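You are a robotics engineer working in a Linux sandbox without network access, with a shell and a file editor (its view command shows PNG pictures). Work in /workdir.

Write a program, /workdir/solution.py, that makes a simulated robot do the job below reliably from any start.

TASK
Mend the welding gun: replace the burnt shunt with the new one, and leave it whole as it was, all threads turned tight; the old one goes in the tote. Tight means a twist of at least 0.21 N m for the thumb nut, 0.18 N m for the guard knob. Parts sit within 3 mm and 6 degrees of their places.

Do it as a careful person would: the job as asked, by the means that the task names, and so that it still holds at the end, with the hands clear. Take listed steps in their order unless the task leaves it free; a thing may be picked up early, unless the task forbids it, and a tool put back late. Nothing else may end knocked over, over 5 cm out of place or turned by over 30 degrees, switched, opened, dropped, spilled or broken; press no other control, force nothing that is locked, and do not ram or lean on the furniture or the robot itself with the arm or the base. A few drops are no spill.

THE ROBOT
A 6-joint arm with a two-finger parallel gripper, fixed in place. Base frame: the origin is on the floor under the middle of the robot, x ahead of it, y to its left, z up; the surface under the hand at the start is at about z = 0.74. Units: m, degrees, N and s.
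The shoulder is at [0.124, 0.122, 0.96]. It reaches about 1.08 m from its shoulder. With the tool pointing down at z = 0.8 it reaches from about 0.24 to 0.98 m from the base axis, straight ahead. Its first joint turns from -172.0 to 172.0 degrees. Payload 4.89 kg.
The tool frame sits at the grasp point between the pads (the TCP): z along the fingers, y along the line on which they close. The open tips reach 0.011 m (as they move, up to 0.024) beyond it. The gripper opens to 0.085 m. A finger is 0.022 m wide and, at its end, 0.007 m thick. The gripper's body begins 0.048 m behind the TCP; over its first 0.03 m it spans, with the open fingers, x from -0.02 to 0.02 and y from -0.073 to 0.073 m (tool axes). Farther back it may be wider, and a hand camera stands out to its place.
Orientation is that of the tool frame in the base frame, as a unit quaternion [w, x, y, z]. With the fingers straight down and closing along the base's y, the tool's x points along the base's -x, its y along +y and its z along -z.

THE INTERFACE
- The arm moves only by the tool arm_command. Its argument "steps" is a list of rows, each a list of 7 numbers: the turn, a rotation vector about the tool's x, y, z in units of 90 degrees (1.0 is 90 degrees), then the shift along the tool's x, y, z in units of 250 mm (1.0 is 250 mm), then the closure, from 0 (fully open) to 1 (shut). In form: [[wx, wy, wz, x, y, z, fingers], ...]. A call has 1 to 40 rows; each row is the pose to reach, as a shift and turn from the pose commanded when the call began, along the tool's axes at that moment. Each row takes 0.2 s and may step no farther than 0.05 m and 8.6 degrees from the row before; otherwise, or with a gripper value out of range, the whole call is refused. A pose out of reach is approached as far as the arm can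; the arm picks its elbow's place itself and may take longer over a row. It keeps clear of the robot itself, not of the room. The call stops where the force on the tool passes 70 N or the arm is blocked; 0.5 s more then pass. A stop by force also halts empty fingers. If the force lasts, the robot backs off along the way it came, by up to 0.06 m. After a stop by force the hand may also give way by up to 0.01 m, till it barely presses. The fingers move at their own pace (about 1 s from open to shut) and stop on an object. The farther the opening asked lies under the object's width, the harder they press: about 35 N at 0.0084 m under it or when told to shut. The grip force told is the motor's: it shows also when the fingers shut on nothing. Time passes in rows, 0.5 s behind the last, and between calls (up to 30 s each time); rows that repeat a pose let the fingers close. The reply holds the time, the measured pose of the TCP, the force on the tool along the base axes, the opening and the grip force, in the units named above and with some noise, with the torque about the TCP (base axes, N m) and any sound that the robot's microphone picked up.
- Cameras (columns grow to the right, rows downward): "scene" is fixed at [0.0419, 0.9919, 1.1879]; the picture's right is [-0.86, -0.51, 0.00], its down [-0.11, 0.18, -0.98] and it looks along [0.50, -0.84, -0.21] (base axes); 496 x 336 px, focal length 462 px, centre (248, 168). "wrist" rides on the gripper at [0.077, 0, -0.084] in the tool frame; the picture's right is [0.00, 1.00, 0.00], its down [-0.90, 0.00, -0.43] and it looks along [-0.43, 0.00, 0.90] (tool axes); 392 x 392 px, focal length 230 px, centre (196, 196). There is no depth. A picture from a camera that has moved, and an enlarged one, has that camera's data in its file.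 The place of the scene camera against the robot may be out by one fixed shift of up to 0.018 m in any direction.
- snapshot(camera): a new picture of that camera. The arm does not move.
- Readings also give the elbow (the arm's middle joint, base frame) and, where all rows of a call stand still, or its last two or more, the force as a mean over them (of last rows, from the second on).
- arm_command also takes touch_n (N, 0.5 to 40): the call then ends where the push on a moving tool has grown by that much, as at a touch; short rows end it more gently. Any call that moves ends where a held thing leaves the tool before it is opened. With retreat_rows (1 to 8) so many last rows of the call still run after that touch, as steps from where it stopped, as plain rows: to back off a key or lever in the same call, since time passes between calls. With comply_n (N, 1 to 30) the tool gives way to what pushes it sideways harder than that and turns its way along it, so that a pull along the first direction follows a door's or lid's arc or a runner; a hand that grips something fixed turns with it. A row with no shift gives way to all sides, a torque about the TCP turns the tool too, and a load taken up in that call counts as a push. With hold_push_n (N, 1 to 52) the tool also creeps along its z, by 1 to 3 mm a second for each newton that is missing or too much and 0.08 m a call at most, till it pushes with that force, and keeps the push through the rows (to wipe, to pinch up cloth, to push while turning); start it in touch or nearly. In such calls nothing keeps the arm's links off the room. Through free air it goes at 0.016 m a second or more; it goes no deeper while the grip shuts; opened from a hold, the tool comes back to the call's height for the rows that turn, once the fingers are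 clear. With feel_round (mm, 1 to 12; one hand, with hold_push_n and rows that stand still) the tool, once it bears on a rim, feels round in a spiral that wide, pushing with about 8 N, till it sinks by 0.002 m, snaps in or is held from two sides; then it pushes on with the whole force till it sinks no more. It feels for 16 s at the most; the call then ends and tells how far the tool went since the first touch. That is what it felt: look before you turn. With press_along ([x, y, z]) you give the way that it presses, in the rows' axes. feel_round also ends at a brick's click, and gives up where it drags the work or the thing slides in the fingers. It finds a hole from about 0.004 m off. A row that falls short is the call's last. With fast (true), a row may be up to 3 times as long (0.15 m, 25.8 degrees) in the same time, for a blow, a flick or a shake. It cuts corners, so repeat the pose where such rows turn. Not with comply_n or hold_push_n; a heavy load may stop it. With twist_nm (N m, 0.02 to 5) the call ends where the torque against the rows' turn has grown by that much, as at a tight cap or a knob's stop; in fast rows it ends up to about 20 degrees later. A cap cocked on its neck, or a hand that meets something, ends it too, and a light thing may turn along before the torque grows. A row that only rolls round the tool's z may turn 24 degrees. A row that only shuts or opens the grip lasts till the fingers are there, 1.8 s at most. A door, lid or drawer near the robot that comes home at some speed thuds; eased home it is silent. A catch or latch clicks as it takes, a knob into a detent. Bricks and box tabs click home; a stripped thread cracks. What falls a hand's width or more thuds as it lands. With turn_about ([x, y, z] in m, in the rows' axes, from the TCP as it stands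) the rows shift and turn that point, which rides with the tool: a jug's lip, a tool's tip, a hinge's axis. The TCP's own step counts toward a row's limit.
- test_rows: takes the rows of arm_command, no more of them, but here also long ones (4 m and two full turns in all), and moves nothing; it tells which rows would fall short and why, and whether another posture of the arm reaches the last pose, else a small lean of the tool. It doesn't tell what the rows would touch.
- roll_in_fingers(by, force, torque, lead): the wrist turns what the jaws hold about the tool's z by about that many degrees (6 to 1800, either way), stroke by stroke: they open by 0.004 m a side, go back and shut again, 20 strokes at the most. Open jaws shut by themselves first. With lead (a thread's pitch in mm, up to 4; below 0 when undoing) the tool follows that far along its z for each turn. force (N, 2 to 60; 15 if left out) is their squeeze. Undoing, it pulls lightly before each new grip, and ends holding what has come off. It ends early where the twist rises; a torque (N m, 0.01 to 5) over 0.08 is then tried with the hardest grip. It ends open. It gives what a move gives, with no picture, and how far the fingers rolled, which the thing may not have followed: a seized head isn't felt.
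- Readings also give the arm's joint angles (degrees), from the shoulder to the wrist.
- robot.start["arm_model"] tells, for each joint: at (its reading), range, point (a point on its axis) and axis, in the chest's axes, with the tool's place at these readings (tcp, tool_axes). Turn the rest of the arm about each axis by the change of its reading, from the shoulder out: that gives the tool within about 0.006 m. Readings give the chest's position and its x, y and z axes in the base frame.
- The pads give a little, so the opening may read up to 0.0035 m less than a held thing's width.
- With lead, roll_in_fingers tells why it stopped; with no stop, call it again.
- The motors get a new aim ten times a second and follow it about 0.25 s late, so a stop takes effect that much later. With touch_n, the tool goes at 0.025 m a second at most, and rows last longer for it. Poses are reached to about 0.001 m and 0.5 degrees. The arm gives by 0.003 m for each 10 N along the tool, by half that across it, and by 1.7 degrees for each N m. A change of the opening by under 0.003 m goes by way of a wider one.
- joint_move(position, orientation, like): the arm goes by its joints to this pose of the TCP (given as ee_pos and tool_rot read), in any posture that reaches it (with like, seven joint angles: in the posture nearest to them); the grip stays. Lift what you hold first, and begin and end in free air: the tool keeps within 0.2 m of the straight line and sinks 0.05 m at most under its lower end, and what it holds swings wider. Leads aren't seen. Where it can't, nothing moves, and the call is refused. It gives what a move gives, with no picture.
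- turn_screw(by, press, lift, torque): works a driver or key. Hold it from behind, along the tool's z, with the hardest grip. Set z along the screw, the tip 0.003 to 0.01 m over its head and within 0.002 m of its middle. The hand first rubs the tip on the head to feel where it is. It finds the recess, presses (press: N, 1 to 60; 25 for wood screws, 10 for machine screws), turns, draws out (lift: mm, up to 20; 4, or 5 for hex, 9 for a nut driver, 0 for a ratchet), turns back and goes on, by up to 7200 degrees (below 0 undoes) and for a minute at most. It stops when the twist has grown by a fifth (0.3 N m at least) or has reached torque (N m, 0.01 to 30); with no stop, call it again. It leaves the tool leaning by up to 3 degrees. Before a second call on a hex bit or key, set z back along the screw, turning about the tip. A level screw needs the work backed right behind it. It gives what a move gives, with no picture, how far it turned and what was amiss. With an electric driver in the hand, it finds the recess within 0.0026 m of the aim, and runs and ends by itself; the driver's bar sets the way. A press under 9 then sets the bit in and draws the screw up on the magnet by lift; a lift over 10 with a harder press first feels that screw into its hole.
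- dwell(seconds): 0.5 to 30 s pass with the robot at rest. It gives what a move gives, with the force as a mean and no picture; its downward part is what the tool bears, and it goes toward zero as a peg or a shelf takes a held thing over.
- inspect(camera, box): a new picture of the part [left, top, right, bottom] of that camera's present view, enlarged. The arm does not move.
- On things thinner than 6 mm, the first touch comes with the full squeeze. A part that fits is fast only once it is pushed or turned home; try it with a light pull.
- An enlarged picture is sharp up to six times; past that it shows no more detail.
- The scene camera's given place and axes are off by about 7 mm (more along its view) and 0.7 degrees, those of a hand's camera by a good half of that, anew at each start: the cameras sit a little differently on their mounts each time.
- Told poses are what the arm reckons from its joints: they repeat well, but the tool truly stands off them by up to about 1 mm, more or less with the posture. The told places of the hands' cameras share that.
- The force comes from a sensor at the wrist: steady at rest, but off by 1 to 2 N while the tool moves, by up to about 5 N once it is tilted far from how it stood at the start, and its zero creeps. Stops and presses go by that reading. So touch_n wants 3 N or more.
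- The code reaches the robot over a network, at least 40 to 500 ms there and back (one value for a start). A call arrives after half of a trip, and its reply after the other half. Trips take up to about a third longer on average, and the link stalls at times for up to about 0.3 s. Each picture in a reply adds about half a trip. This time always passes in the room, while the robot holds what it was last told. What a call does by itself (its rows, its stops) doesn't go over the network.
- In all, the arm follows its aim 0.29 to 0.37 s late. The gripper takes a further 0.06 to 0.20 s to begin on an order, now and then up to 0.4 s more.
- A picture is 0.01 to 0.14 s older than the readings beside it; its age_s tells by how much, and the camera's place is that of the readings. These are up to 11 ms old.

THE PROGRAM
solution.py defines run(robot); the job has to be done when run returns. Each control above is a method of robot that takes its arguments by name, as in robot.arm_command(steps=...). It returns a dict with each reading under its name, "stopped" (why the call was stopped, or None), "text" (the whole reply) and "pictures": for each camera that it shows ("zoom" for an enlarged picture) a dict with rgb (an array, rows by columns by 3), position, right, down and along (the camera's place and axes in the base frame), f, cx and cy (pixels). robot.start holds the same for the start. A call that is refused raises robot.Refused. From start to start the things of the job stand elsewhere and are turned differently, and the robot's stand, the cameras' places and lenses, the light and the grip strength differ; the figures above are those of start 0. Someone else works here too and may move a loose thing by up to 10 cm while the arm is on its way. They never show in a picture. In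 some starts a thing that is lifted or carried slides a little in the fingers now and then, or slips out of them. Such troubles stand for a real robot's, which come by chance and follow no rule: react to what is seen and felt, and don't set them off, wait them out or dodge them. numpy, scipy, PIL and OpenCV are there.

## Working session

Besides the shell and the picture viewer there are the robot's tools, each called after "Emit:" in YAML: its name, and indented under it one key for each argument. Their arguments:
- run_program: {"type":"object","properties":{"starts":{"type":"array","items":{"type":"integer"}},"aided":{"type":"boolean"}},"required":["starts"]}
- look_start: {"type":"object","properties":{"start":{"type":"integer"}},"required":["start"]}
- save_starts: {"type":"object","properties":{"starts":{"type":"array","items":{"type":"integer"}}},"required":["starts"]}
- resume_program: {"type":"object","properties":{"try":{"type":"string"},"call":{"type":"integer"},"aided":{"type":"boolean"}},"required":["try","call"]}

Start 0 reads:
time_s: 0.0
ee_pos: [0.5646, -0.1152, 1.1227]
tool_rot: [0.0, 0.0, 1.0, 0.0]
force: [0.0, 0.0, 0.0]
wrist_torque: [0.0, 0.0, 0.0]
opening: 0.0852
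grip_force: 0.1
joint angles: [-27.8, 1.1, 0.0, 91.8, 93.0, 90.0, -27.8]
elbow: [0.0709, 0.0021, 1.385]
chest position: [-0.0, -0.0, 0.96]
chest axes: [[1.0, -0.0002, 0.0], [0.0002, 1.0, 0.0], [0.0, 0.0, 1.0]]
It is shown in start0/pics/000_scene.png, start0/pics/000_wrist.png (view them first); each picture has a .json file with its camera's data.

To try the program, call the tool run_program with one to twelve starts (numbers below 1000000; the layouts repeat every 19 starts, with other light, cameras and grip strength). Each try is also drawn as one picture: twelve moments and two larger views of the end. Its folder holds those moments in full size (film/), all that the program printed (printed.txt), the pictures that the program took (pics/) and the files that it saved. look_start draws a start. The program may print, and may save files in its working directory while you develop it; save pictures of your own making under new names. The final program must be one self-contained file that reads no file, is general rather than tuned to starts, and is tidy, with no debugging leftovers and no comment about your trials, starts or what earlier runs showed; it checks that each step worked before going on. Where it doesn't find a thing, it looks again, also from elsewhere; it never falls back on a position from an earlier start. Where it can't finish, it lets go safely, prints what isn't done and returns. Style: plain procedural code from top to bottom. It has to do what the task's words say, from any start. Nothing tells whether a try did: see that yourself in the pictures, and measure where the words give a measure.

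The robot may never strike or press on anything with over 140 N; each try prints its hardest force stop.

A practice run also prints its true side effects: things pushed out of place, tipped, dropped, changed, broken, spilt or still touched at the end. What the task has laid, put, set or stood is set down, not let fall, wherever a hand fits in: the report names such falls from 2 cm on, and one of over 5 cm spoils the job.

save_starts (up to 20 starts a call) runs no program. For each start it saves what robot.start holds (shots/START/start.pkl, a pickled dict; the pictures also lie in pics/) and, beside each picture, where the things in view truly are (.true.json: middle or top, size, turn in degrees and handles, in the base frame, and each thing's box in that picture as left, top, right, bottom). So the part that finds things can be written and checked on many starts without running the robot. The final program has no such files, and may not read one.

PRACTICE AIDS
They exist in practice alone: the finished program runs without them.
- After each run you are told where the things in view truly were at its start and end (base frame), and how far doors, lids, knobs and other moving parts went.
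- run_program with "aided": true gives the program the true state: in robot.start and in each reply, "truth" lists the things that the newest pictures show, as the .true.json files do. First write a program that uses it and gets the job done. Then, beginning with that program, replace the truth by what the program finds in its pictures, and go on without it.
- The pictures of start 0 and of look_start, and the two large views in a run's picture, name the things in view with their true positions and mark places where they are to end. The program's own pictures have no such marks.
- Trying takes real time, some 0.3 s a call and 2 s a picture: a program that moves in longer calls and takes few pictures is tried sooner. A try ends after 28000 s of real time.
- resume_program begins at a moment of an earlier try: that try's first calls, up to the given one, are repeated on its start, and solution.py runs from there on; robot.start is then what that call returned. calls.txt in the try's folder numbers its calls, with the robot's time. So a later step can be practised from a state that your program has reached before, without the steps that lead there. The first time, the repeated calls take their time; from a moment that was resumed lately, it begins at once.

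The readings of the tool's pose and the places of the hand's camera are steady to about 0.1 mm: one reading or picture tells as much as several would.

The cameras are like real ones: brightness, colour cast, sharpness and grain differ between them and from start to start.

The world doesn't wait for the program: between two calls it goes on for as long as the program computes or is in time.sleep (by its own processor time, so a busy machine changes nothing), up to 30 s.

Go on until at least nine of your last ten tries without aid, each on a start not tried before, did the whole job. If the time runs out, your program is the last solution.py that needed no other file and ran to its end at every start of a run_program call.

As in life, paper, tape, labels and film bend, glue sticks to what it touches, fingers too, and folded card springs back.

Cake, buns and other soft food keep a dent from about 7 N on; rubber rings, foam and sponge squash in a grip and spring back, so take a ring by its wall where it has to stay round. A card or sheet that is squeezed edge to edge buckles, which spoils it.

```bash
cd /workdir; ls -laR . | head -50; cat start0/pics/*.json; nproc; free -g; python3 --version
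```

```text
.:
total 16
drwxr-xr-x  4 agent agent 4096 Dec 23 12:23 .
drwxr-xr-x 22 root  root  4096 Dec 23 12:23 ..
drwxr-xr-x  2 agent agent 4096 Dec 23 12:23 pics
drwxr-xr-x  3 agent agent 4096 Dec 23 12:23 start0

./pics:
total 8
drwxr-xr-x 2 agent agent 4096 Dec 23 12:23 .
drwxr-xr-x 4 agent agent 4096 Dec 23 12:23 ..

./start0:
total 12
drwxr-xr-x 3 agent agent 4096 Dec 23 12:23 .
drwxr-xr-x 4 agent agent 4096 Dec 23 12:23 ..
drwxr-xr-x 2 agent agent 4096 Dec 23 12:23 pics

./start0/pics:
total 480
drwxr-xr-x 2 agent agent   4096 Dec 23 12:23 .
drwxr-xr-x 3 agent agent   4096 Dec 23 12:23 ..
-rw-r--r-- 1 agent agent    199 Jan  1  1970 000_scene.json
-rw-r--r-- 1 agent agent 261406 Jan  1  1970 000_scene.png
-rw-r--r-- 1 agent agent    196 Jan  1  1970 000_wrist.json
-rw-r--r-- 1 agent agent 210820 Jan  1  1970 000_wrist.png
{"position": [0.0419, 0.9919, 1.1879], "right": [-0.8613, -0.5082, 0.0], "down": [-0.1075, 0.1822, -0.9774], "along": [0.4967, -0.8418, -0.2115], "f": 461.6, "cx": 248.0, "cy": 168.0, "age_s": 0.107}{"position": [0.4879, -0.1147, 1.2068], "right": [0.0011, 1.0, 0.0016], "down": [0.9026, -0.0016, 0.4304], "along": [0.4304, 0.0009, -0.9026], "f": 230.3, "cx": 196.0, "cy": 196.0, "age_s": 0.027}2
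               total        used        free      shared  buff/cache   available
Mem:               3           0           3           0           0           3
Swap:              0           0           0
Python 3.13.15
```

View /workdir/start0/pics/000_scene.png

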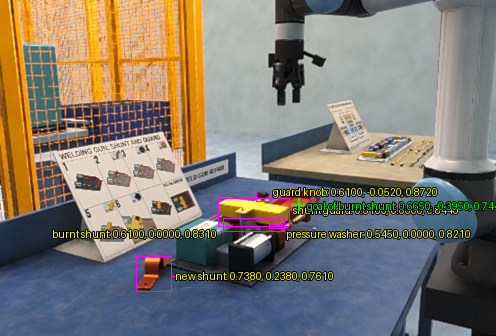

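View /workdir/start0/pics/000_wrist.png

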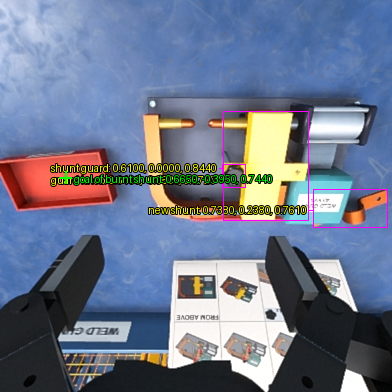

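Emit:
save_starts:
  starts: [0,1,2,3,4,5,6,7,8,9,10,11,12,13,14,15,16,17,18]

```text
shots/0: start.pkl, pics/000_scene.true.json, pics/000_wrist.true.json
shots/1: start.pkl, pics/000_scene.true.json, pics/000_wrist.true.json
shots/2: start.pkl, pics/000_scene.true.json, pics/000_wrist.true.json
shots/3: start.pkl, pics/000_scene.true.json, pics/000_wrist.true.json
shots/4: start.pkl, pics/000_scene.true.json, pics/000_wrist.true.json
shots/5: start.pkl, pics/000_scene.true.json, pics/000_wrist.true.json
shots/6: start.pkl, pics/000_scene.true.json, pics/000_wrist.true.json
shots/7: start.pkl, pics/000_scene.true.json, pics/000_wrist.true.json
shots/8: start.pkl, pics/000_scene.true.json, pics/000_wrist.true.json
shots/9: start.pkl, pics/000_scene.true.json, pics/000_wrist.true.json
shots/10: start.pkl, pics/000_scene.true.json, pics/000_wrist.true.json
shots/11: start.pkl, pics/000_scene.true.json, pics/000_wrist.true.json
shots/12: start.pkl, pics/000_scene.true.json, pics/000_wrist.true.json
shots/13: start.pkl, pics/000_scene.true.json, pics/000_wrist.true.json
shots/14: start.pkl, pics/000_scene.true.json, pics/000_wrist.true.json
shots/15: start.pkl, pics/000_scene.true.json, pics/000_wrist.true.json
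shots/16: start.pkl, pics/000_scene.true.json, pics/000_wrist.true.json
shots/17: start.pkl, pics/000_scene.true.json, pics/000_wrist.true.json
shots/18: start.pkl, pics/000_scene.true.json, pics/000_wrist.true.json
```

```bash
cd /workdir; ls -R shots/0; cat shots/0/pics/000_scene.true.json; echo; cat shots/0/pics/000_wrist.true.json; echo; python3 -c "
import pickle
s=pickle.load(open('shots/0/start.pkl','rb'))
for k,v in s.items():
    if k=='pictures':
        for kk,vv in v.items():
            print(kk,{a:(b if a!='rgb' else b.shape) for a,b in vv.items()})
    else: print(k,v)
"; pip list 2>/dev/null
```

```text
shots/0:
pics
start.pkl

shots/0/pics:
000_scene.json
000_scene.png
000_scene.true.json
000_wrist.json
000_wrist.png
000_wrist.true.json
{"time_s": 0.0, "things": [{"name": "new shunt", "centre": [0.738, 0.238, 0.761], "size": [0.032, 0.164, 0.043], "yaw": 24.0, "tilt": 0, "foot_top_z": [0.74, 0.783], "box": [136, 256, 171, 291]}, {"name": "pressure washer", "centre": [0.545, 0.0, 0.821], "size": [0.031, 0.029, 0.01], "yaw": -90.0, "tilt": 0, "foot_top_z": [0.816, 0.826], "box": [269, 224, 282, 228]}, {"name": "shunt guard", "centre": [0.61, 0.0, 0.844], "size": [0.132, 0.176, 0.033], "yaw": -90.0, "tilt": 0, "foot_top_z": [0.828, 0.861], "box": [218, 198, 289, 226]}, {"name": "guard knob", "centre": [0.61, -0.052, 0.872], "size": [0.034, 0.032, 0.023], "yaw": -90.0, "tilt": 0, "foot_top_z": [0.861, 0.884], "box": [256, 191, 269, 201]}, {"name": "burnt shunt", "centre": [0.61, 0.0, 0.831], "size": [0.032, 0.164, 0.043], "yaw": -90.0, "tilt": 0, "foot_top_z": [0.81, 0.853], "box": [223, 218, 284, 231]}, {"name": "tote", "top": [0.665, -0.395, 0.744], "size": [0.198, 0.098], "yaw": -85.0}]}
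{"time_s": 0.0, "things": [{"name": "new shunt", "centre": [0.738, 0.238, 0.761], "size": [0.032, 0.164, 0.043], "yaw": 24.0, "tilt": 0, "foot_top_z": [0.74, 0.783], "box": [313, 189, 387, 227]}, {"name": "pressure washer", "centre": [0.545, 0.0, 0.821], "size": [0.031, 0.029, 0.01], "yaw": -90.0, "tilt": 0, "foot_top_z": [0.816, 0.826]}, {"name": "shunt guard", "centre": [0.61, 0.0, 0.844], "size": [0.132, 0.176, 0.033], "yaw": -90.0, "tilt": 0, "foot_top_z": [0.828, 0.861], "box": [223, 111, 308, 220]}, {"name": "guard knob", "centre": [0.61, -0.052, 0.872], "size": [0.034, 0.032, 0.023], "yaw": -90.0, "tilt": 0, "foot_top_z": [0.861, 0.884], "box": [222, 164, 245, 187]}, {"name": "burnt shunt", "centre": [0.61, 0.0, 0.831], "size": [0.032, 0.164, 0.043], "yaw": -90.0, "tilt": 0, "foot_top_z": [0.81, 0.853]}, {"name": "tote", "top": [0.665, -0.395, 0.744], "size": [0.198, 0.098], "yaw": -85.0}]}
stopped None
text time_s: 0.0
ee_pos: [0.5646, -0.1152, 1.1227]
tool_rot: [0.0, 0.0, 1.0, 0.0]
force: [0.0, 0.0, 0.0]
wrist_torque: [0.0, 0.0, 0.0]
opening: 0.0852
grip_force: 0.1
joint angles: [-27.8, 1.1, 0.0, 91.8, 93.0, 90.0, -27.8]
elbow: [0.0709, 0.0021, 1.385]
chest position: [-0.0, -0.0, 0.96]
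chest axes: [[1.0, -0.0002, 0.0], [0.0002, 1.0, 0.0], [0.0, 0.0, 1.0]]
time_s 0.0
ee_pos [0.5646, -0.1152, 1.1227]
tool_rot [0.0, 0.0, 1.0, 0.0]
force [0.0, 0.0, 0.0]
wrist_torque [0.0, 0.0, 0.0]
opening 0.0852
grip_force 0.1
joint angles [-27.8, 1.1, 0.0, 91.8, 93.0, 90.0, -27.8]
elbow [0.0709, 0.0021, 1.385]
chest position [-0.0, -0.0, 0.96]
chest axes [[1.0, -0.0002, 0.0], [0.0002, 1.0, 0.0], [0.0, 0.0, 1.0]]
scene {'position': array([0.0419, 0.9919, 1.1879]), 'right': array([-0.8613, -0.5082,  0.    ]), 'down': array([-0.1075,  0.1822, -0.9774]), 'along': array([ 0.4967, -0.8418, -0.2115]), 'f': 461.6, 'cx': 248.0, 'cy': 168.0, 'age_s': 0.107, 'rgb': (336, 496, 3)}
wrist {'position': array([ 0.4879, -0.1147,  1.2068]), 'right': array([0.0011, 1.    , 0.0016]), 'down': array([ 0.9026, -0.0016,  0.4304]), 'along': array([ 4.304e-01,  9.000e-04, -9.026e-01]), 'f': 230.3, 'cx': 196.0, 'cy': 196.0, 'age_s': 0.027, 'rgb': (392, 392, 3)}
arm_model {'at': [-27.84, 1.12, 0.0, 91.84, 92.98, 89.99, -27.82], 'range': [[-170.0, 170.0], [-95.0, 112.0], [0.0, 0.0], [2.0, 164.0], [-66.0, 273.0], [-170.0, 170.0], [-175.0, 175.0]], 'point': [[0.06, 0.0, 0.0], [0.1244, 0.122, 0.0], [0.1244, 0.122, 0.0], [0.0706, 0.0023, 0.4249], [0.4168, -0.1805, 0.4047], [0.4761, -0.0682, 0.4047], [0.5645, -0.1149, 0.3047]], 'axis': [[0.0, 0.0, 1.0], [0.467, 0.8842, 0.0], [0.0, 0.0, 0.0], [0.467, 0.8842, 0.0], [-0.467, -0.8842, 0.0], [-0.8842, 0.467, -0.0004], [0.0004, -0.0001, -1.0]], 'slides': [False, False, False, False, False, False, False], 'tcp': [0.5646, -0.1149, 0.1627], 'tool_axes': [[-1.0, 0.0005, -0.0004], [0.0005, 1.0, -0.0001], [0.0004, -0.0001, -1.0]]}
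```

```bash
cd /workdir; python3 -c "
import json,pickle
for i in range(19):
    s=pickle.load(open(f'shots/{i}/start.pkl','rb'))
    print(i,s['ee_pos'],s['tool_rot'],s['chest position'],s['pictures']['scene']['position'],s['pictures']['scene']['f'],s['pictures']['wrist']['f'], s['arm_model']['point'][1])
    d={}
    for c in ('scene','wrist'):
        for t in json.load(open(f'shots/{i}/pics/000_{c}.true.json'))['things']: d[t['name']]=t
    for n,t in d.items(): print('    ',n,t.get('centre',t.get('top')),t['size'],t['yaw'],t.get('foot_top_z'))
"
python3 -c "
from PIL import Image
W=Image.new('RGB',(392*5,392*4))
S=Image.new('RGB',(496*4,336*5))
for i in range(19):
    W.paste(Image.open(f'shots/{i}/pics/000_wrist.png'),(392*(i%5),392*(i//5)))
    S.paste(Image.open(f'shots/{i}/pics/000_scene.png'),(496*(i%4),336*(i//4)))
W.save('/tmp/W.png');S.save('/tmp/S.png')
"; python3 -c "import cv2,scipy,numpy;print(cv2.__version__,scipy.__version__,numpy.__version__)"
```

```text
0 [0.5646, -0.1152, 1.1227] [0.0, 0.0, 1.0, 0.0] [-0.0, -0.0, 0.96] [0.0419 0.9919 1.1879] 461.6 230.3 [0.1244, 0.122, 0.0]
     new shunt [0.738, 0.238, 0.761] [0.032, 0.164, 0.043] 24.0 [0.74, 0.783]
     pressure washer [0.545, 0.0, 0.821] [0.031, 0.029, 0.01] -90.0 [0.816, 0.826]
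     shunt guard [0.61, 0.0, 0.844] [0.132, 0.176, 0.033] -90.0 [0.828, 0.861]
     guard knob [0.61, -0.052, 0.872] [0.034, 0.032, 0.023] -90.0 [0.861, 0.884]
     burnt shunt [0.61, 0.0, 0.831] [0.032, 0.164, 0.043] -90.0 [0.81, 0.853]
     tote [0.665, -0.395, 0.744] [0.198, 0.098] -85.0 None
1 [0.0572, 0.526, 1.1446] [0.0, 0.0, 1.0, 0.0] [0.0001, -0.0, 0.9602] [ 0.5624 -0.336   1.4563] 438.4 230.3 [-0.0736, 0.0345, 0.0]
     new shunt [0.158, 0.688, 0.761] [0.032, 0.164, 0.043] -37.0 [0.74, 0.783]
     shunt guard [0.431, 0.502, 0.844] [0.132, 0.176, 0.033] -45.0 [0.828, 0.861]
     guard knob [0.468, 0.465, 0.872] [0.034, 0.032, 0.023] -45.0 [0.861, 0.884]
     burnt shunt [0.431, 0.502, 0.831] [0.032, 0.164, 0.043] -45.0 [0.81, 0.853]
     tote [0.741, 0.276, 0.744] [0.198, 0.098] -13.0 None
2 [0.3101, 0.467, 1.1338] [0.0, 0.0, 1.0, 0.0] [-0.0, -0.0, 0.9599] [-0.5223  1.1747  1.2653] 461.6 230.3 [-0.0412, 0.0938, 0.0]
     new shunt [0.273, 0.724, 0.761] [0.032, 0.164, 0.043] 18.0 [0.74, 0.783]
     shunt guard [0.467, 0.467, 0.844] [0.132, 0.176, 0.033] -45.0 [0.828, 0.861]
     guard knob [0.503, 0.43, 0.872] [0.034, 0.032, 0.023] -45.0 [0.861, 0.884]
     burnt shunt [0.467, 0.467, 0.831] [0.032, 0.164, 0.043] -45.0 [0.81, 0.853]
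     tote [0.82, 0.239, 0.744] [0.198, 0.098] -59.0 None
3 [0.404, -0.2094, 1.1286] [0.0, 0.0, 1.0, 0.0] [0.0002, 0.0, 0.9601] [0.3713 0.3534 1.6063] 373.9 230.3 [0.1668, 0.0874, 0.0]
     new shunt [0.683, 0.112, 0.761] [0.032, 0.164, 0.043] -92.0 [0.74, 0.783]
     shunt guard [0.66, -0.15, 0.844] [0.132, 0.176, 0.033] -90.0 [0.828, 0.861]
     guard knob [0.66, -0.202, 0.872] [0.034, 0.032, 0.023] -90.0 [0.861, 0.884]
     burnt shunt [0.66, -0.15, 0.831] [0.032, 0.164, 0.043] -90.0 [0.81, 0.853]
     tote [0.788, -0.469, 0.744] [0.198, 0.098] -119.0 None
4 [0.5575, 0.0584, 1.0591] [0.0, 0.0, 1.0, 0.0] [-0.0002, 0.0002, 0.96] [0.358  0.7372 1.3856] 377.4 230.3 [0.0812, 0.1364, 0.0]
     new shunt [0.522, 0.317, 0.761] [0.032, 0.164, 0.043] 86.0 [0.74, 0.783]
     shunt guard [0.61, 0.1, 0.844] [0.132, 0.176, 0.033] -90.0 [0.828, 0.861]
     guard knob [0.61, 0.048, 0.872] [0.034, 0.032, 0.023] -90.0 [0.861, 0.884]
     burnt shunt [0.61, 0.1, 0.831] [0.032, 0.164, 0.043] -90.0 [0.81, 0.853]
     tote [0.679, -0.278, 0.744] [0.198, 0.098] -98.0 None
5 [0.414, 0.1695, 1.0795] [0.001, 0.0, 1.0, 0.0] [0.0001, 0.0, 0.9601] [-0.2041  0.615   1.6144] 385.8 230.3 [0.0465, 0.1373, 0.0]
     new shunt [0.175, 0.524, 0.761] [0.032, 0.164, 0.043] -166.0 [0.74, 0.783]
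     shunt guard [0.361, 0.573, 0.844] [0.132, 0.176, 0.033] -45.0 [0.828, 0.861]
     guard knob [0.397, 0.536, 0.872] [0.034, 0.032, 0.023] -45.0 [0.861, 0.884]
     tote [0.675, 0.415, 0.744] [0.198, 0.098] -18.0 None
6 [0.606, -0.1605, 1.1433] [0.0, 0.0, 1.0, 0.0] [-0.0001, -0.0, 0.96] [0.0349 1.4086 1.2341] 461.6 230.3 [0.129, 0.1195, 0.0]
     new shunt [0.645, 0.183, 0.761] [0.032, 0.164, 0.043] -89.0 [0.74, 0.783]
     shunt guard [0.61, -0.05, 0.844] [0.132, 0.176, 0.033] -90.0 [0.828, 0.861]
     guard knob [0.61, -0.102, 0.872] [0.034, 0.032, 0.023] -90.0 [0.861, 0.884]
     burnt shunt [0.61, -0.05, 0.831] [0.032, 0.164, 0.043] -90.0 [0.81, 0.853]
     tote [0.808, -0.295, 0.744] [0.198, 0.098] -119.0 None
7 [0.5542, 0.0823, 1.0766] [0.0, -0.001, 1.0, 0.0] [0.0001, -0.0, 0.9599] [-0.3331  0.9447  1.1346] 442.4 230.3 [0.0746, 0.1372, 0.0]
     new shunt [0.301, 0.771, 0.761] [0.032, 0.164, 0.043] 26.0 [0.74, 0.783]
     pressure washer [0.583, 0.584, 0.821] [0.031, 0.029, 0.01] -45.0 [0.816, 0.826]
     shunt guard [0.537, 0.538, 0.844] [0.132, 0.176, 0.033] -45.0 [0.828, 0.861]
     guard knob [0.574, 0.501, 0.872] [0.034, 0.032, 0.023] -45.0 [0.861, 0.884]
     burnt shunt [0.537, 0.538, 0.831] [0.032, 0.164, 0.043] -45.0 [0.81, 0.853]
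8 [0.5295, 0.1841, 1.0595] [0.0, 0.0, 1.0, 0.0] [-0.0001, -0.0, 0.96] [-0.838   0.8079  2.0216] 461.6 230.3 [0.0456, 0.1372, 0.0]
     new shunt [0.308, 0.809, 0.761] [0.032, 0.164, 0.043] -101.0 [0.74, 0.783]
     shunt guard [0.396, 0.537, 0.844] [0.132, 0.176, 0.033] -45.0 [0.828, 0.861]
     guard knob [0.433, 0.501, 0.872] [0.034, 0.032, 0.023] -45.0 [0.861, 0.884]
     tote [0.772, 0.354, 0.757] [0.21, 0.11, 0.035] -74.0 [0.74, 0.775]
9 [0.2203, 0.562, 1.112] [-0.001, -0.001, 1.0, 0.0] [0.0001, -0.0001, 0.96] [ 0.8171 -0.0971  1.6073] 373.0 230.3 [-0.0604, 0.0674, 0.0]
     new shunt [0.406, 0.82, 0.761] [0.032, 0.164, 0.043] -10.0 [0.74, 0.783]
     shunt guard [0.502, 0.502, 0.844] [0.132, 0.176, 0.033] -45.0 [0.828, 0.861]
     guard knob [0.539, 0.465, 0.872] [0.034, 0.032, 0.023] -45.0 [0.861, 0.884]
     tote [0.807, 0.333, 0.744] [0.198, 0.098] -63.0 None
10 [0.4585, -0.1816, 1.1301] [0.0, 0.0, 1.0, 0.0] [0.0001, -0.0, 0.9599] [-0.2027 -0.7955  1.6007] 406.9 230.3 [0.1529, 0.1021, 0.0]
     new shunt [0.715, -0.283, 0.761] [0.032, 0.164, 0.043] 69.0 [0.74, 0.783]
     shunt guard [0.502, -0.502, 0.844] [0.132, 0.176, 0.033] -135.0 [0.828, 0.861]
     guard knob [0.465, -0.539, 0.872] [0.034, 0.032, 0.023] -135.0 [0.861, 0.884]
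     burnt shunt [0.502, -0.502, 0.831] [0.032, 0.164, 0.043] -135.0 [0.81, 0.853]
     tote [0.294, -0.848, 0.744] [0.198, 0.098] -161.0 None
11 [0.2586, 0.5626, 1.1186] [0.0, -0.001, 1.0, 0.0] [-0.0, -0.0, 0.9601] [ 0.7119 -0.4537  1.7848] 461.6 230.3 [-0.0565, 0.074, 0.0]
     new shunt [0.095, 0.628, 0.761] [0.032, 0.164, 0.043] 164.0 [0.74, 0.783]
     shunt guard [0.396, 0.608, 0.844] [0.132, 0.176, 0.033] -45.0 [0.828, 0.861]
     guard knob [0.433, 0.572, 0.872] [0.034, 0.032, 0.023] -45.0 [0.861, 0.884]
     burnt shunt [0.396, 0.608, 0.831] [0.032, 0.164, 0.043] -45.0 [0.81, 0.853]
     tote [0.716, 0.462, 0.744] [0.198, 0.098] -19.0 None
12 [0.4537, 0.2296, 1.1366] [0.001, 0.0, 1.0, 0.0] [0.0002, 0.0, 0.9601] [-0.121   0.6154  1.5845] 430.5 230.3 [0.0286, 0.1344, 0.0]
     new shunt [0.34, 0.773, 0.761] [0.032, 0.164, 0.043] -34.0 [0.74, 0.783]
     shunt guard [0.467, 0.537, 0.844] [0.132, 0.176, 0.033] -45.0 [0.828, 0.861]
     guard knob [0.503, 0.501, 0.872] [0.034, 0.032, 0.023] -45.0 [0.861, 0.884]
     burnt shunt [0.467, 0.537, 0.831] [0.032, 0.164, 0.043] -45.0 [0.81, 0.853]
     tote [0.753, 0.366, 0.744] [0.198, 0.098] -29.0 None
13 [0.0868, 0.5532, 1.1077] [0.001, 0.001, 1.0, 0.001] [-0.0001, -0.0, 0.9599] [ 0.9951 -0.4446  1.0987] 429.1 230.3 [-0.0722, 0.0397, 0.0]
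     new shunt [0.248, 0.574, 0.761] [0.032, 0.164, 0.043] -155.0 [0.74, 0.783]
     pressure washer [0.583, 0.513, 0.821] [0.031, 0.029, 0.01] -45.0 [0.816, 0.826]
     shunt guard [0.537, 0.467, 0.844] [0.132, 0.176, 0.033] -45.0 [0.828, 0.861]
     guard knob [0.574, 0.43, 0.872] [0.034, 0.032, 0.023] -45.0 [0.861, 0.884]
     burnt shunt [0.537, 0.467, 0.831] [0.032, 0.164, 0.043] -45.0 [0.81, 0.853]
     tote [0.843, 0.225, 0.744] [0.198, 0.098] -34.0 None
14 [0.0595, 0.5824, 1.0862] [0.0, 0.0, 1.0, 0.0] [-0.0002, 0.0, 0.96] [-0.0464  0.8431  1.6186] 324.0 230.3 [-0.0743, 0.0316, 0.0]
     new shunt [0.233, 0.729, 0.761] [0.032, 0.164, 0.043] 0.0 [0.74, 0.783]
     shunt guard [0.467, 0.537, 0.844] [0.132, 0.176, 0.033] -45.0 [0.828, 0.861]
     guard knob [0.503, 0.501, 0.872] [0.034, 0.032, 0.023] -45.0 [0.861, 0.884]
     burnt shunt [0.467, 0.537, 0.831] [0.032, 0.164, 0.043] -45.0 [0.81, 0.853]
     tote [0.782, 0.331, 0.744] [0.198, 0.098] -48.0 None
15 [0.0388, 0.559, 1.0984] [-0.001, 0.001, 1.0, 0.0] [0.0, -0.0, 0.96] [0.4737 1.2407 1.5169] 441.6 230.3 [-0.0751, 0.028, 0.0]
     new shunt [0.599, 0.297, 0.761] [0.032, 0.164, 0.043] 105.0 [0.74, 0.783]
     shunt guard [0.559, 0.559, 0.844] [0.132, 0.176, 0.033] 135.0 [0.828, 0.861]
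     guard knob [0.522, 0.595, 0.872] [0.034, 0.032, 0.023] 135.0 [0.861, 0.884]
     burnt shunt [0.559, 0.559, 0.831] [0.032, 0.164, 0.043] 135.0 [0.81, 0.853]
     tote [0.296, 0.749, 0.744] [0.198, 0.098] 137.0 None
     leaflet [0.274, 0.338, 0.873] [0.42, 0.193, 0.265] 134.0 [0.74, 1.005]
16 [0.1741, 0.4715, 1.1488] [-0.002, -0.002, 1.0, 0.0] [-0.0, 0.0, 0.96] [ 1.2075 -0.7042  1.2652] 461.6 230.3 [-0.0599, 0.0683, 0.0]
     new shunt [0.318, 0.535, 0.761] [0.032, 0.164, 0.043] -30.0 [0.74, 0.783]
     shunt guard [0.573, 0.502, 0.844] [0.132, 0.176, 0.033] -45.0 [0.828, 0.861]
     guard knob [0.61, 0.465, 0.872] [0.034, 0.032, 0.023] -45.0 [0.861, 0.884]
     burnt shunt [0.573, 0.502, 0.831] [0.032, 0.164, 0.043] -45.0 [0.81, 0.853]
     tote [0.862, 0.284, 0.744] [0.198, 0.098] -17.0 None
17 [0.5337, 0.023, 1.0682] [-0.001, -0.001, 1.0, -0.001] [0.0001, 0.0001, 0.9601] [-0.1376 -1.2289  1.2195] 461.6 230.3 [0.0923, 0.1342, 0.0]
     new shunt [0.423, 0.258, 0.761] [0.032, 0.164, 0.043] 128.0 [0.74, 0.783]
     shunt guard [0.61, -0.05, 0.844] [0.132, 0.176, 0.033] -90.0 [0.828, 0.861]
     guard knob [0.61, -0.102, 0.872] [0.034, 0.032, 0.023] -90.0 [0.861, 0.884]
     burnt shunt [0.61, -0.05, 0.831] [0.032, 0.164, 0.043] -90.0 [0.81, 0.853]
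     tote [0.79, -0.375, 0.744] [0.198, 0.098] -110.0 None
18 [0.5444, -0.1322, 1.1348] [0.001, 0.0, 1.0, 0.0] [0.0002, -0.0002, 0.9598] [ 0.0196 -1.4099  1.3486] 461.6 230.3 [0.1306, 0.1186, 0.0]
     new shunt [0.694, 0.418, 0.761] [0.032, 0.164, 0.043] 116.0 [0.74, 0.783]
     shunt guard [0.76, 0.05, 0.844] [0.132, 0.176, 0.033] -90.0 [0.828, 0.861]
     guard knob [0.76, -0.002, 0.872] [0.034, 0.032, 0.023] -90.0 [0.861, 0.884]
     burnt shunt [0.76, 0.05, 0.831] [0.032, 0.164, 0.043] -90.0 [0.81, 0.853]
     tote [0.951, -0.19, 0.744] [0.198, 0.098] -105.0 None
4.12.0 1.16.1 2.3.5
```

View /tmp/W.png

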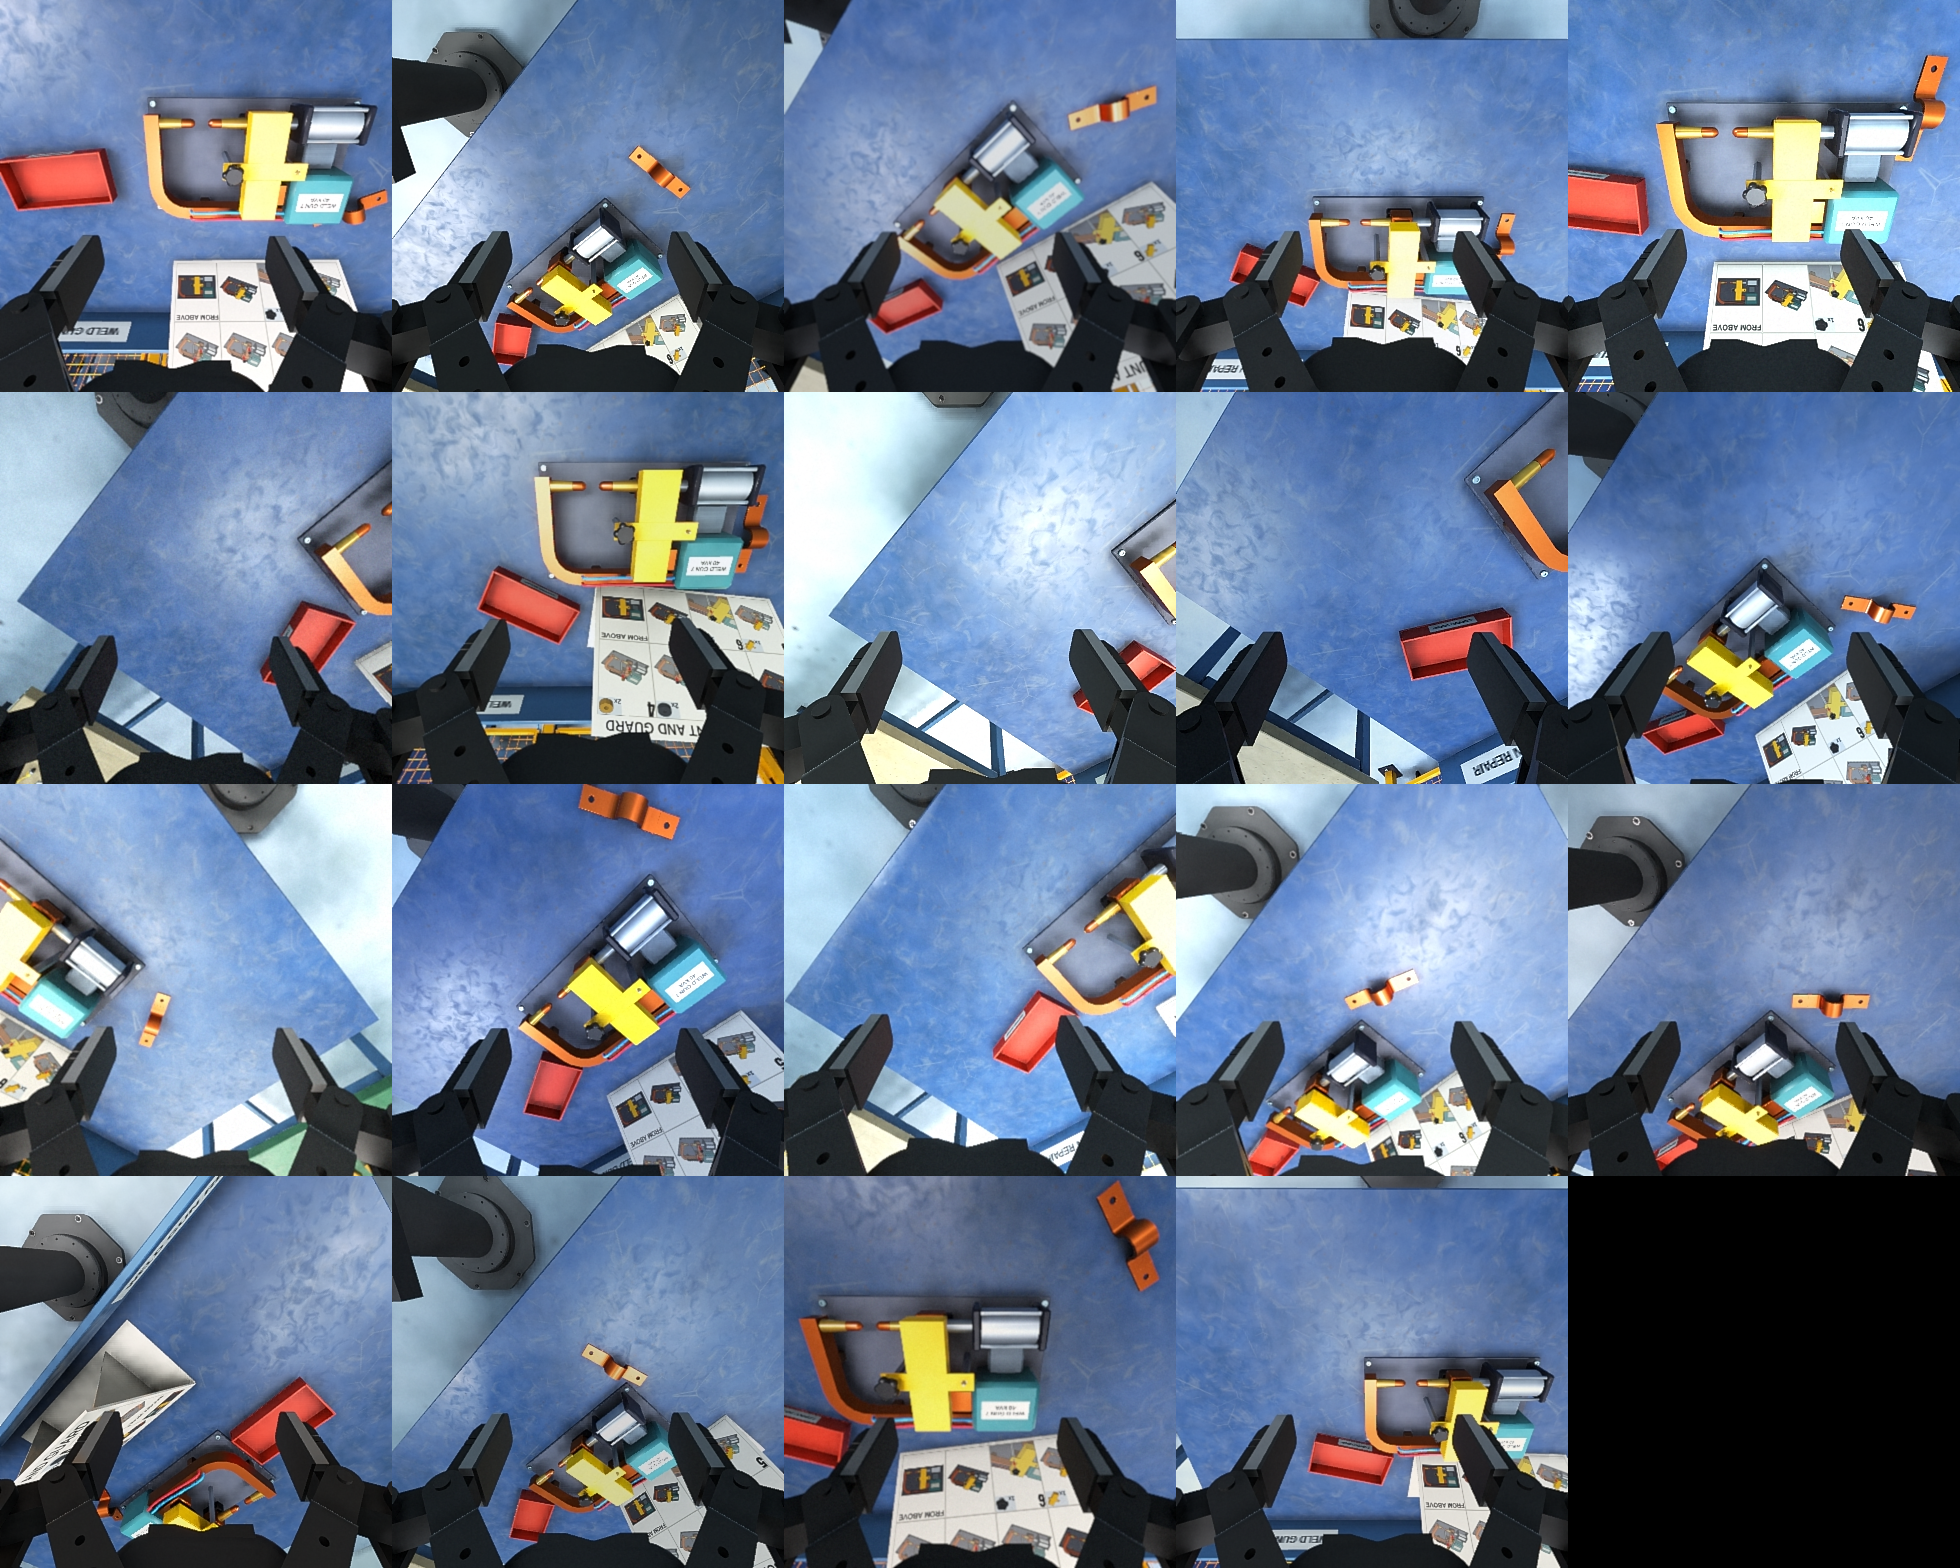

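View /tmp/S.png

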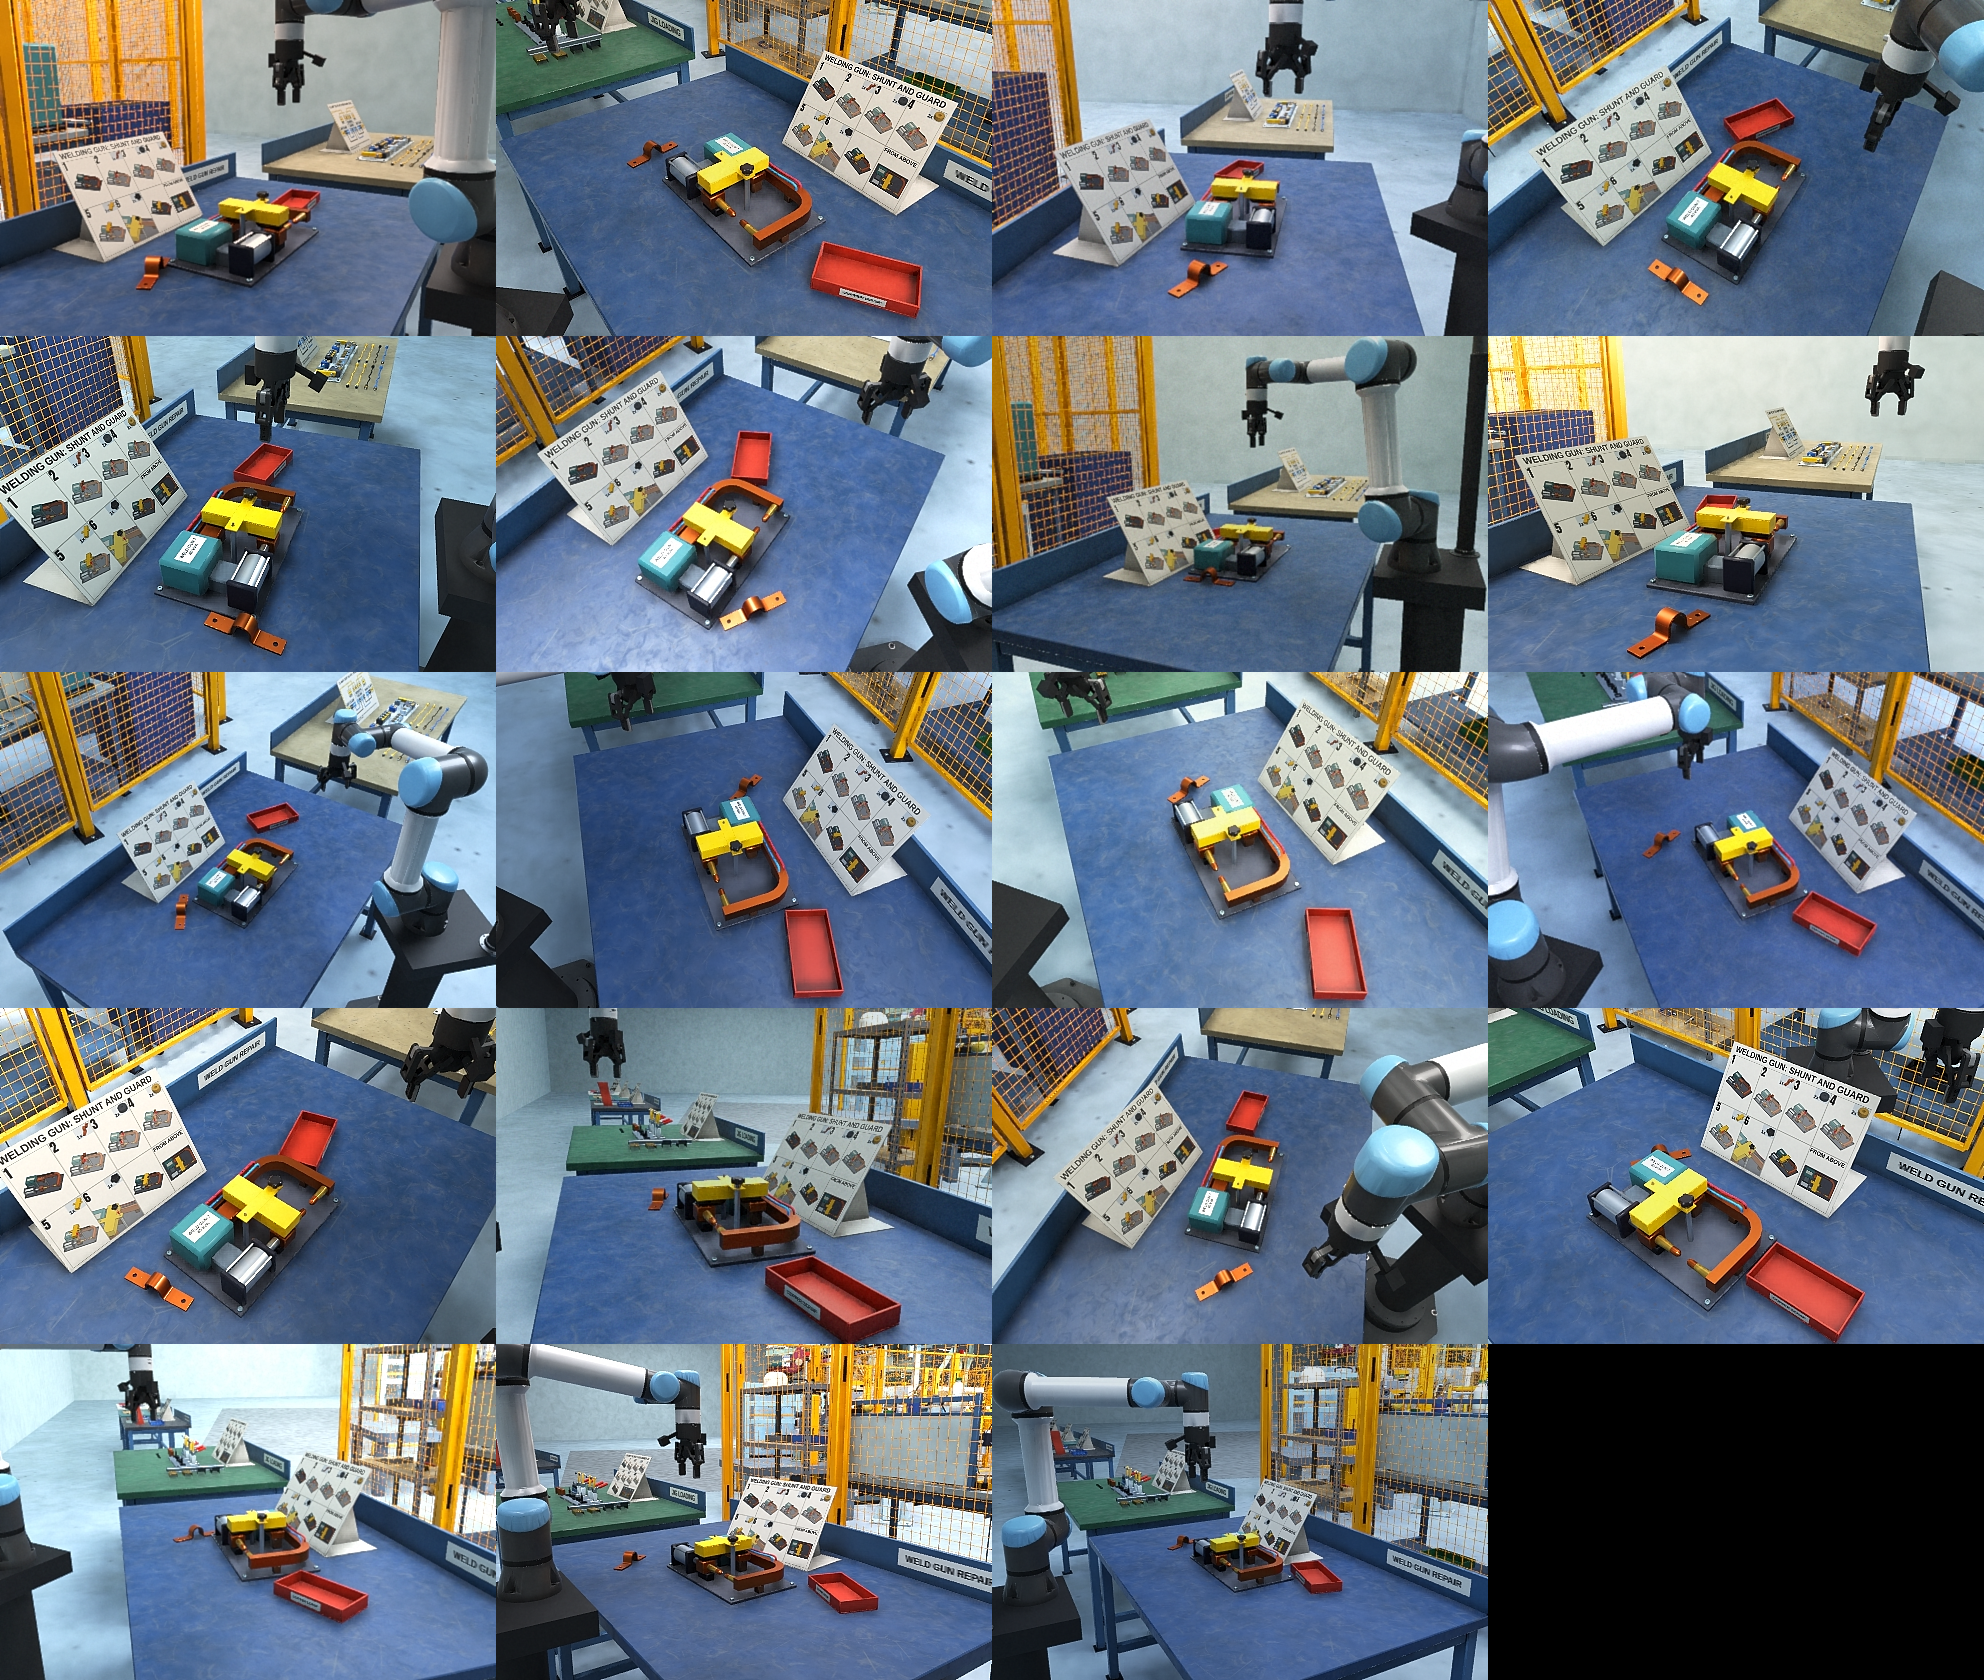

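```bash
mkdir -p /workdir/dev; cd /workdir; cat > dev/base.py <<'EOF'
import numpy as np, cv2, pickle
from scipy.spatial.transform import Rotation as Rot

def quat_R(q): return Rot.from_quat([q[1],q[2],q[3],q[0]]).as_matrix()
def R_quat(R):
    q=Rot.from_matrix(R).as_quat(); return [float(q[3]),float(q[0]),float(q[1]),float(q[2])]
def down(yaw):
    # tool x along yaw (deg) in base
    a=np.radians(yaw); x=np.array([np.cos(a),np.sin(a),0]); z=np.array([0,0,-1.]); return np.column_stack([x,np.cross(z,x),z])
class S: pass
def init(robot):
    S.robot=robot; S.r=robot.start; S.p=np.array(S.r['ee_pos']); S.R=quat_R(S.r['tool_rot']); S.g=0.0; S.n=0
def upd(r):
    S.r=r; S.p=np.array(r['ee_pos']); S.R=quat_R(r['tool_rot']); return r
def brief(tag,r):
    print(tag,'t',r['time_s'],'p',r['ee_pos'],'q',r['tool_rot'],'F',r['force'],'T',r['wrist_torque'],'op',r['opening'],r['grip_force'],'stop',r['stopped'],list(r.get('pictures',{}).keys()))
def move(p,R=None,g=None,step=0.04,hold=0,**kw):
    if R is None: R=S.R
    if g is None: g=S.g
    S.g=g
    for k in range(4):
        d=S.R.T@(np.array(p)-S.p); w=Rot.from_matrix(S.R.T@R).as_rotvec(degrees=True)
        n=max(1,int(np.ceil(max(np.linalg.norm(d)/step,np.linalg.norm(w)/8))))
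        rows=[[*(w*i/n/90),*(d*i/n/0.25),g] for i in range(1,n+1)]
        rows+= [rows[-1]]*hold
        r=upd(S.robot.arm_command(steps=[[float(x) for x in row] for row in rows[:40]],**kw))
        if n<=40 or r['stopped']: break
    return r
def save(name,pic):
    pickle.dump((pic,S.p,S.R),open(name+'.pkl','wb'))
    cv2.imwrite(name+'.png',pic['rgb'][:,:,::-1])
def snap(name=None,cam='wrist'):
    r=S.robot.snapshot(camera=cam); pic=r['pictures'][cam]
    if name: save(name,pic)
    return pic
def zoom(box,name=None,cam='wrist'):
    r=S.robot.inspect(camera=cam,box=[int(b) for b in box]); pic=r['pictures']['zoom']
    if name: save(name,pic)
    return pic
def proj(pic,P):
    d=np.asarray(P,float)-pic['position']; z=d@pic['along']
    return np.stack([pic['cx']+pic['f']*(d@pic['right'])/z,pic['cy']+pic['f']*(d@pic['down'])/z],-1)
def Ry(a): return Rot.from_euler('y',a,degrees=True).as_matrix()
def Rx(a): return Rot.from_euler('x',a,degrees=True).as_matrix()
def Rz(a): return Rot.from_euler('z',a,degrees=True).as_matrix()
CAM=np.array([0.077,0,-0.084])
def lookat(P,R,dist):
    al=R@np.array([-0.43,0,0.903]); return np.array(P)-al*dist-R@CAM
EOF
cat > dev/ex1.py <<'EOF'
def run(robot):
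    init(robot)
    print([m for m in dir(robot) if not m.startswith('_')])
    print(robot.start.get('truth'))
    R=down(180)@Ry(-20)
    p=lookat([0.88,0.1,0.88],R,0.40); print(p)
    r=move(p,R,hold=2); print(r['text']); print(r.keys())
    pic=snap('leaf')
    z=zoom([0,0,196,196],'leaf_a'); print({k:(v if k!='rgb' else v.shape) for k,v in z.items()})
    z=zoom([196,0,392,196],'leaf_b')
    z=zoom([100,100,300,300],'leaf_c'); print({k:(v if k!='rgb' else v.shape) for k,v in z.items()})
    z=zoom([40,120,200,260],'leaf_s',cam='scene'); print({k:(v if k!='rgb' else v.shape) for k,v in z.items()})
    R=down(180)
    r=move([0.62,0,0.96],R,hold=2); brief('a',r)
    snap('g1'); zoom([130,100,260,230],'g1z')
    R=down(90)
    r=move([0.61,-0.10,0.93],R,hold=2); brief('a',r)
    snap('g2'); zoom([100,0,300,200],'g2z')
    R=down(180)@Ry(-25)
    r=move(lookat([0.58,0,0.83],R,0.25),R,hold=2); brief('a',r)
    snap('g3'); zoom([130,130,260,260],'g3z')
    print(r.get('truth'))
EOF
cat dev/base.py dev/ex1.py > solution.py
```

```text
(no output)
```

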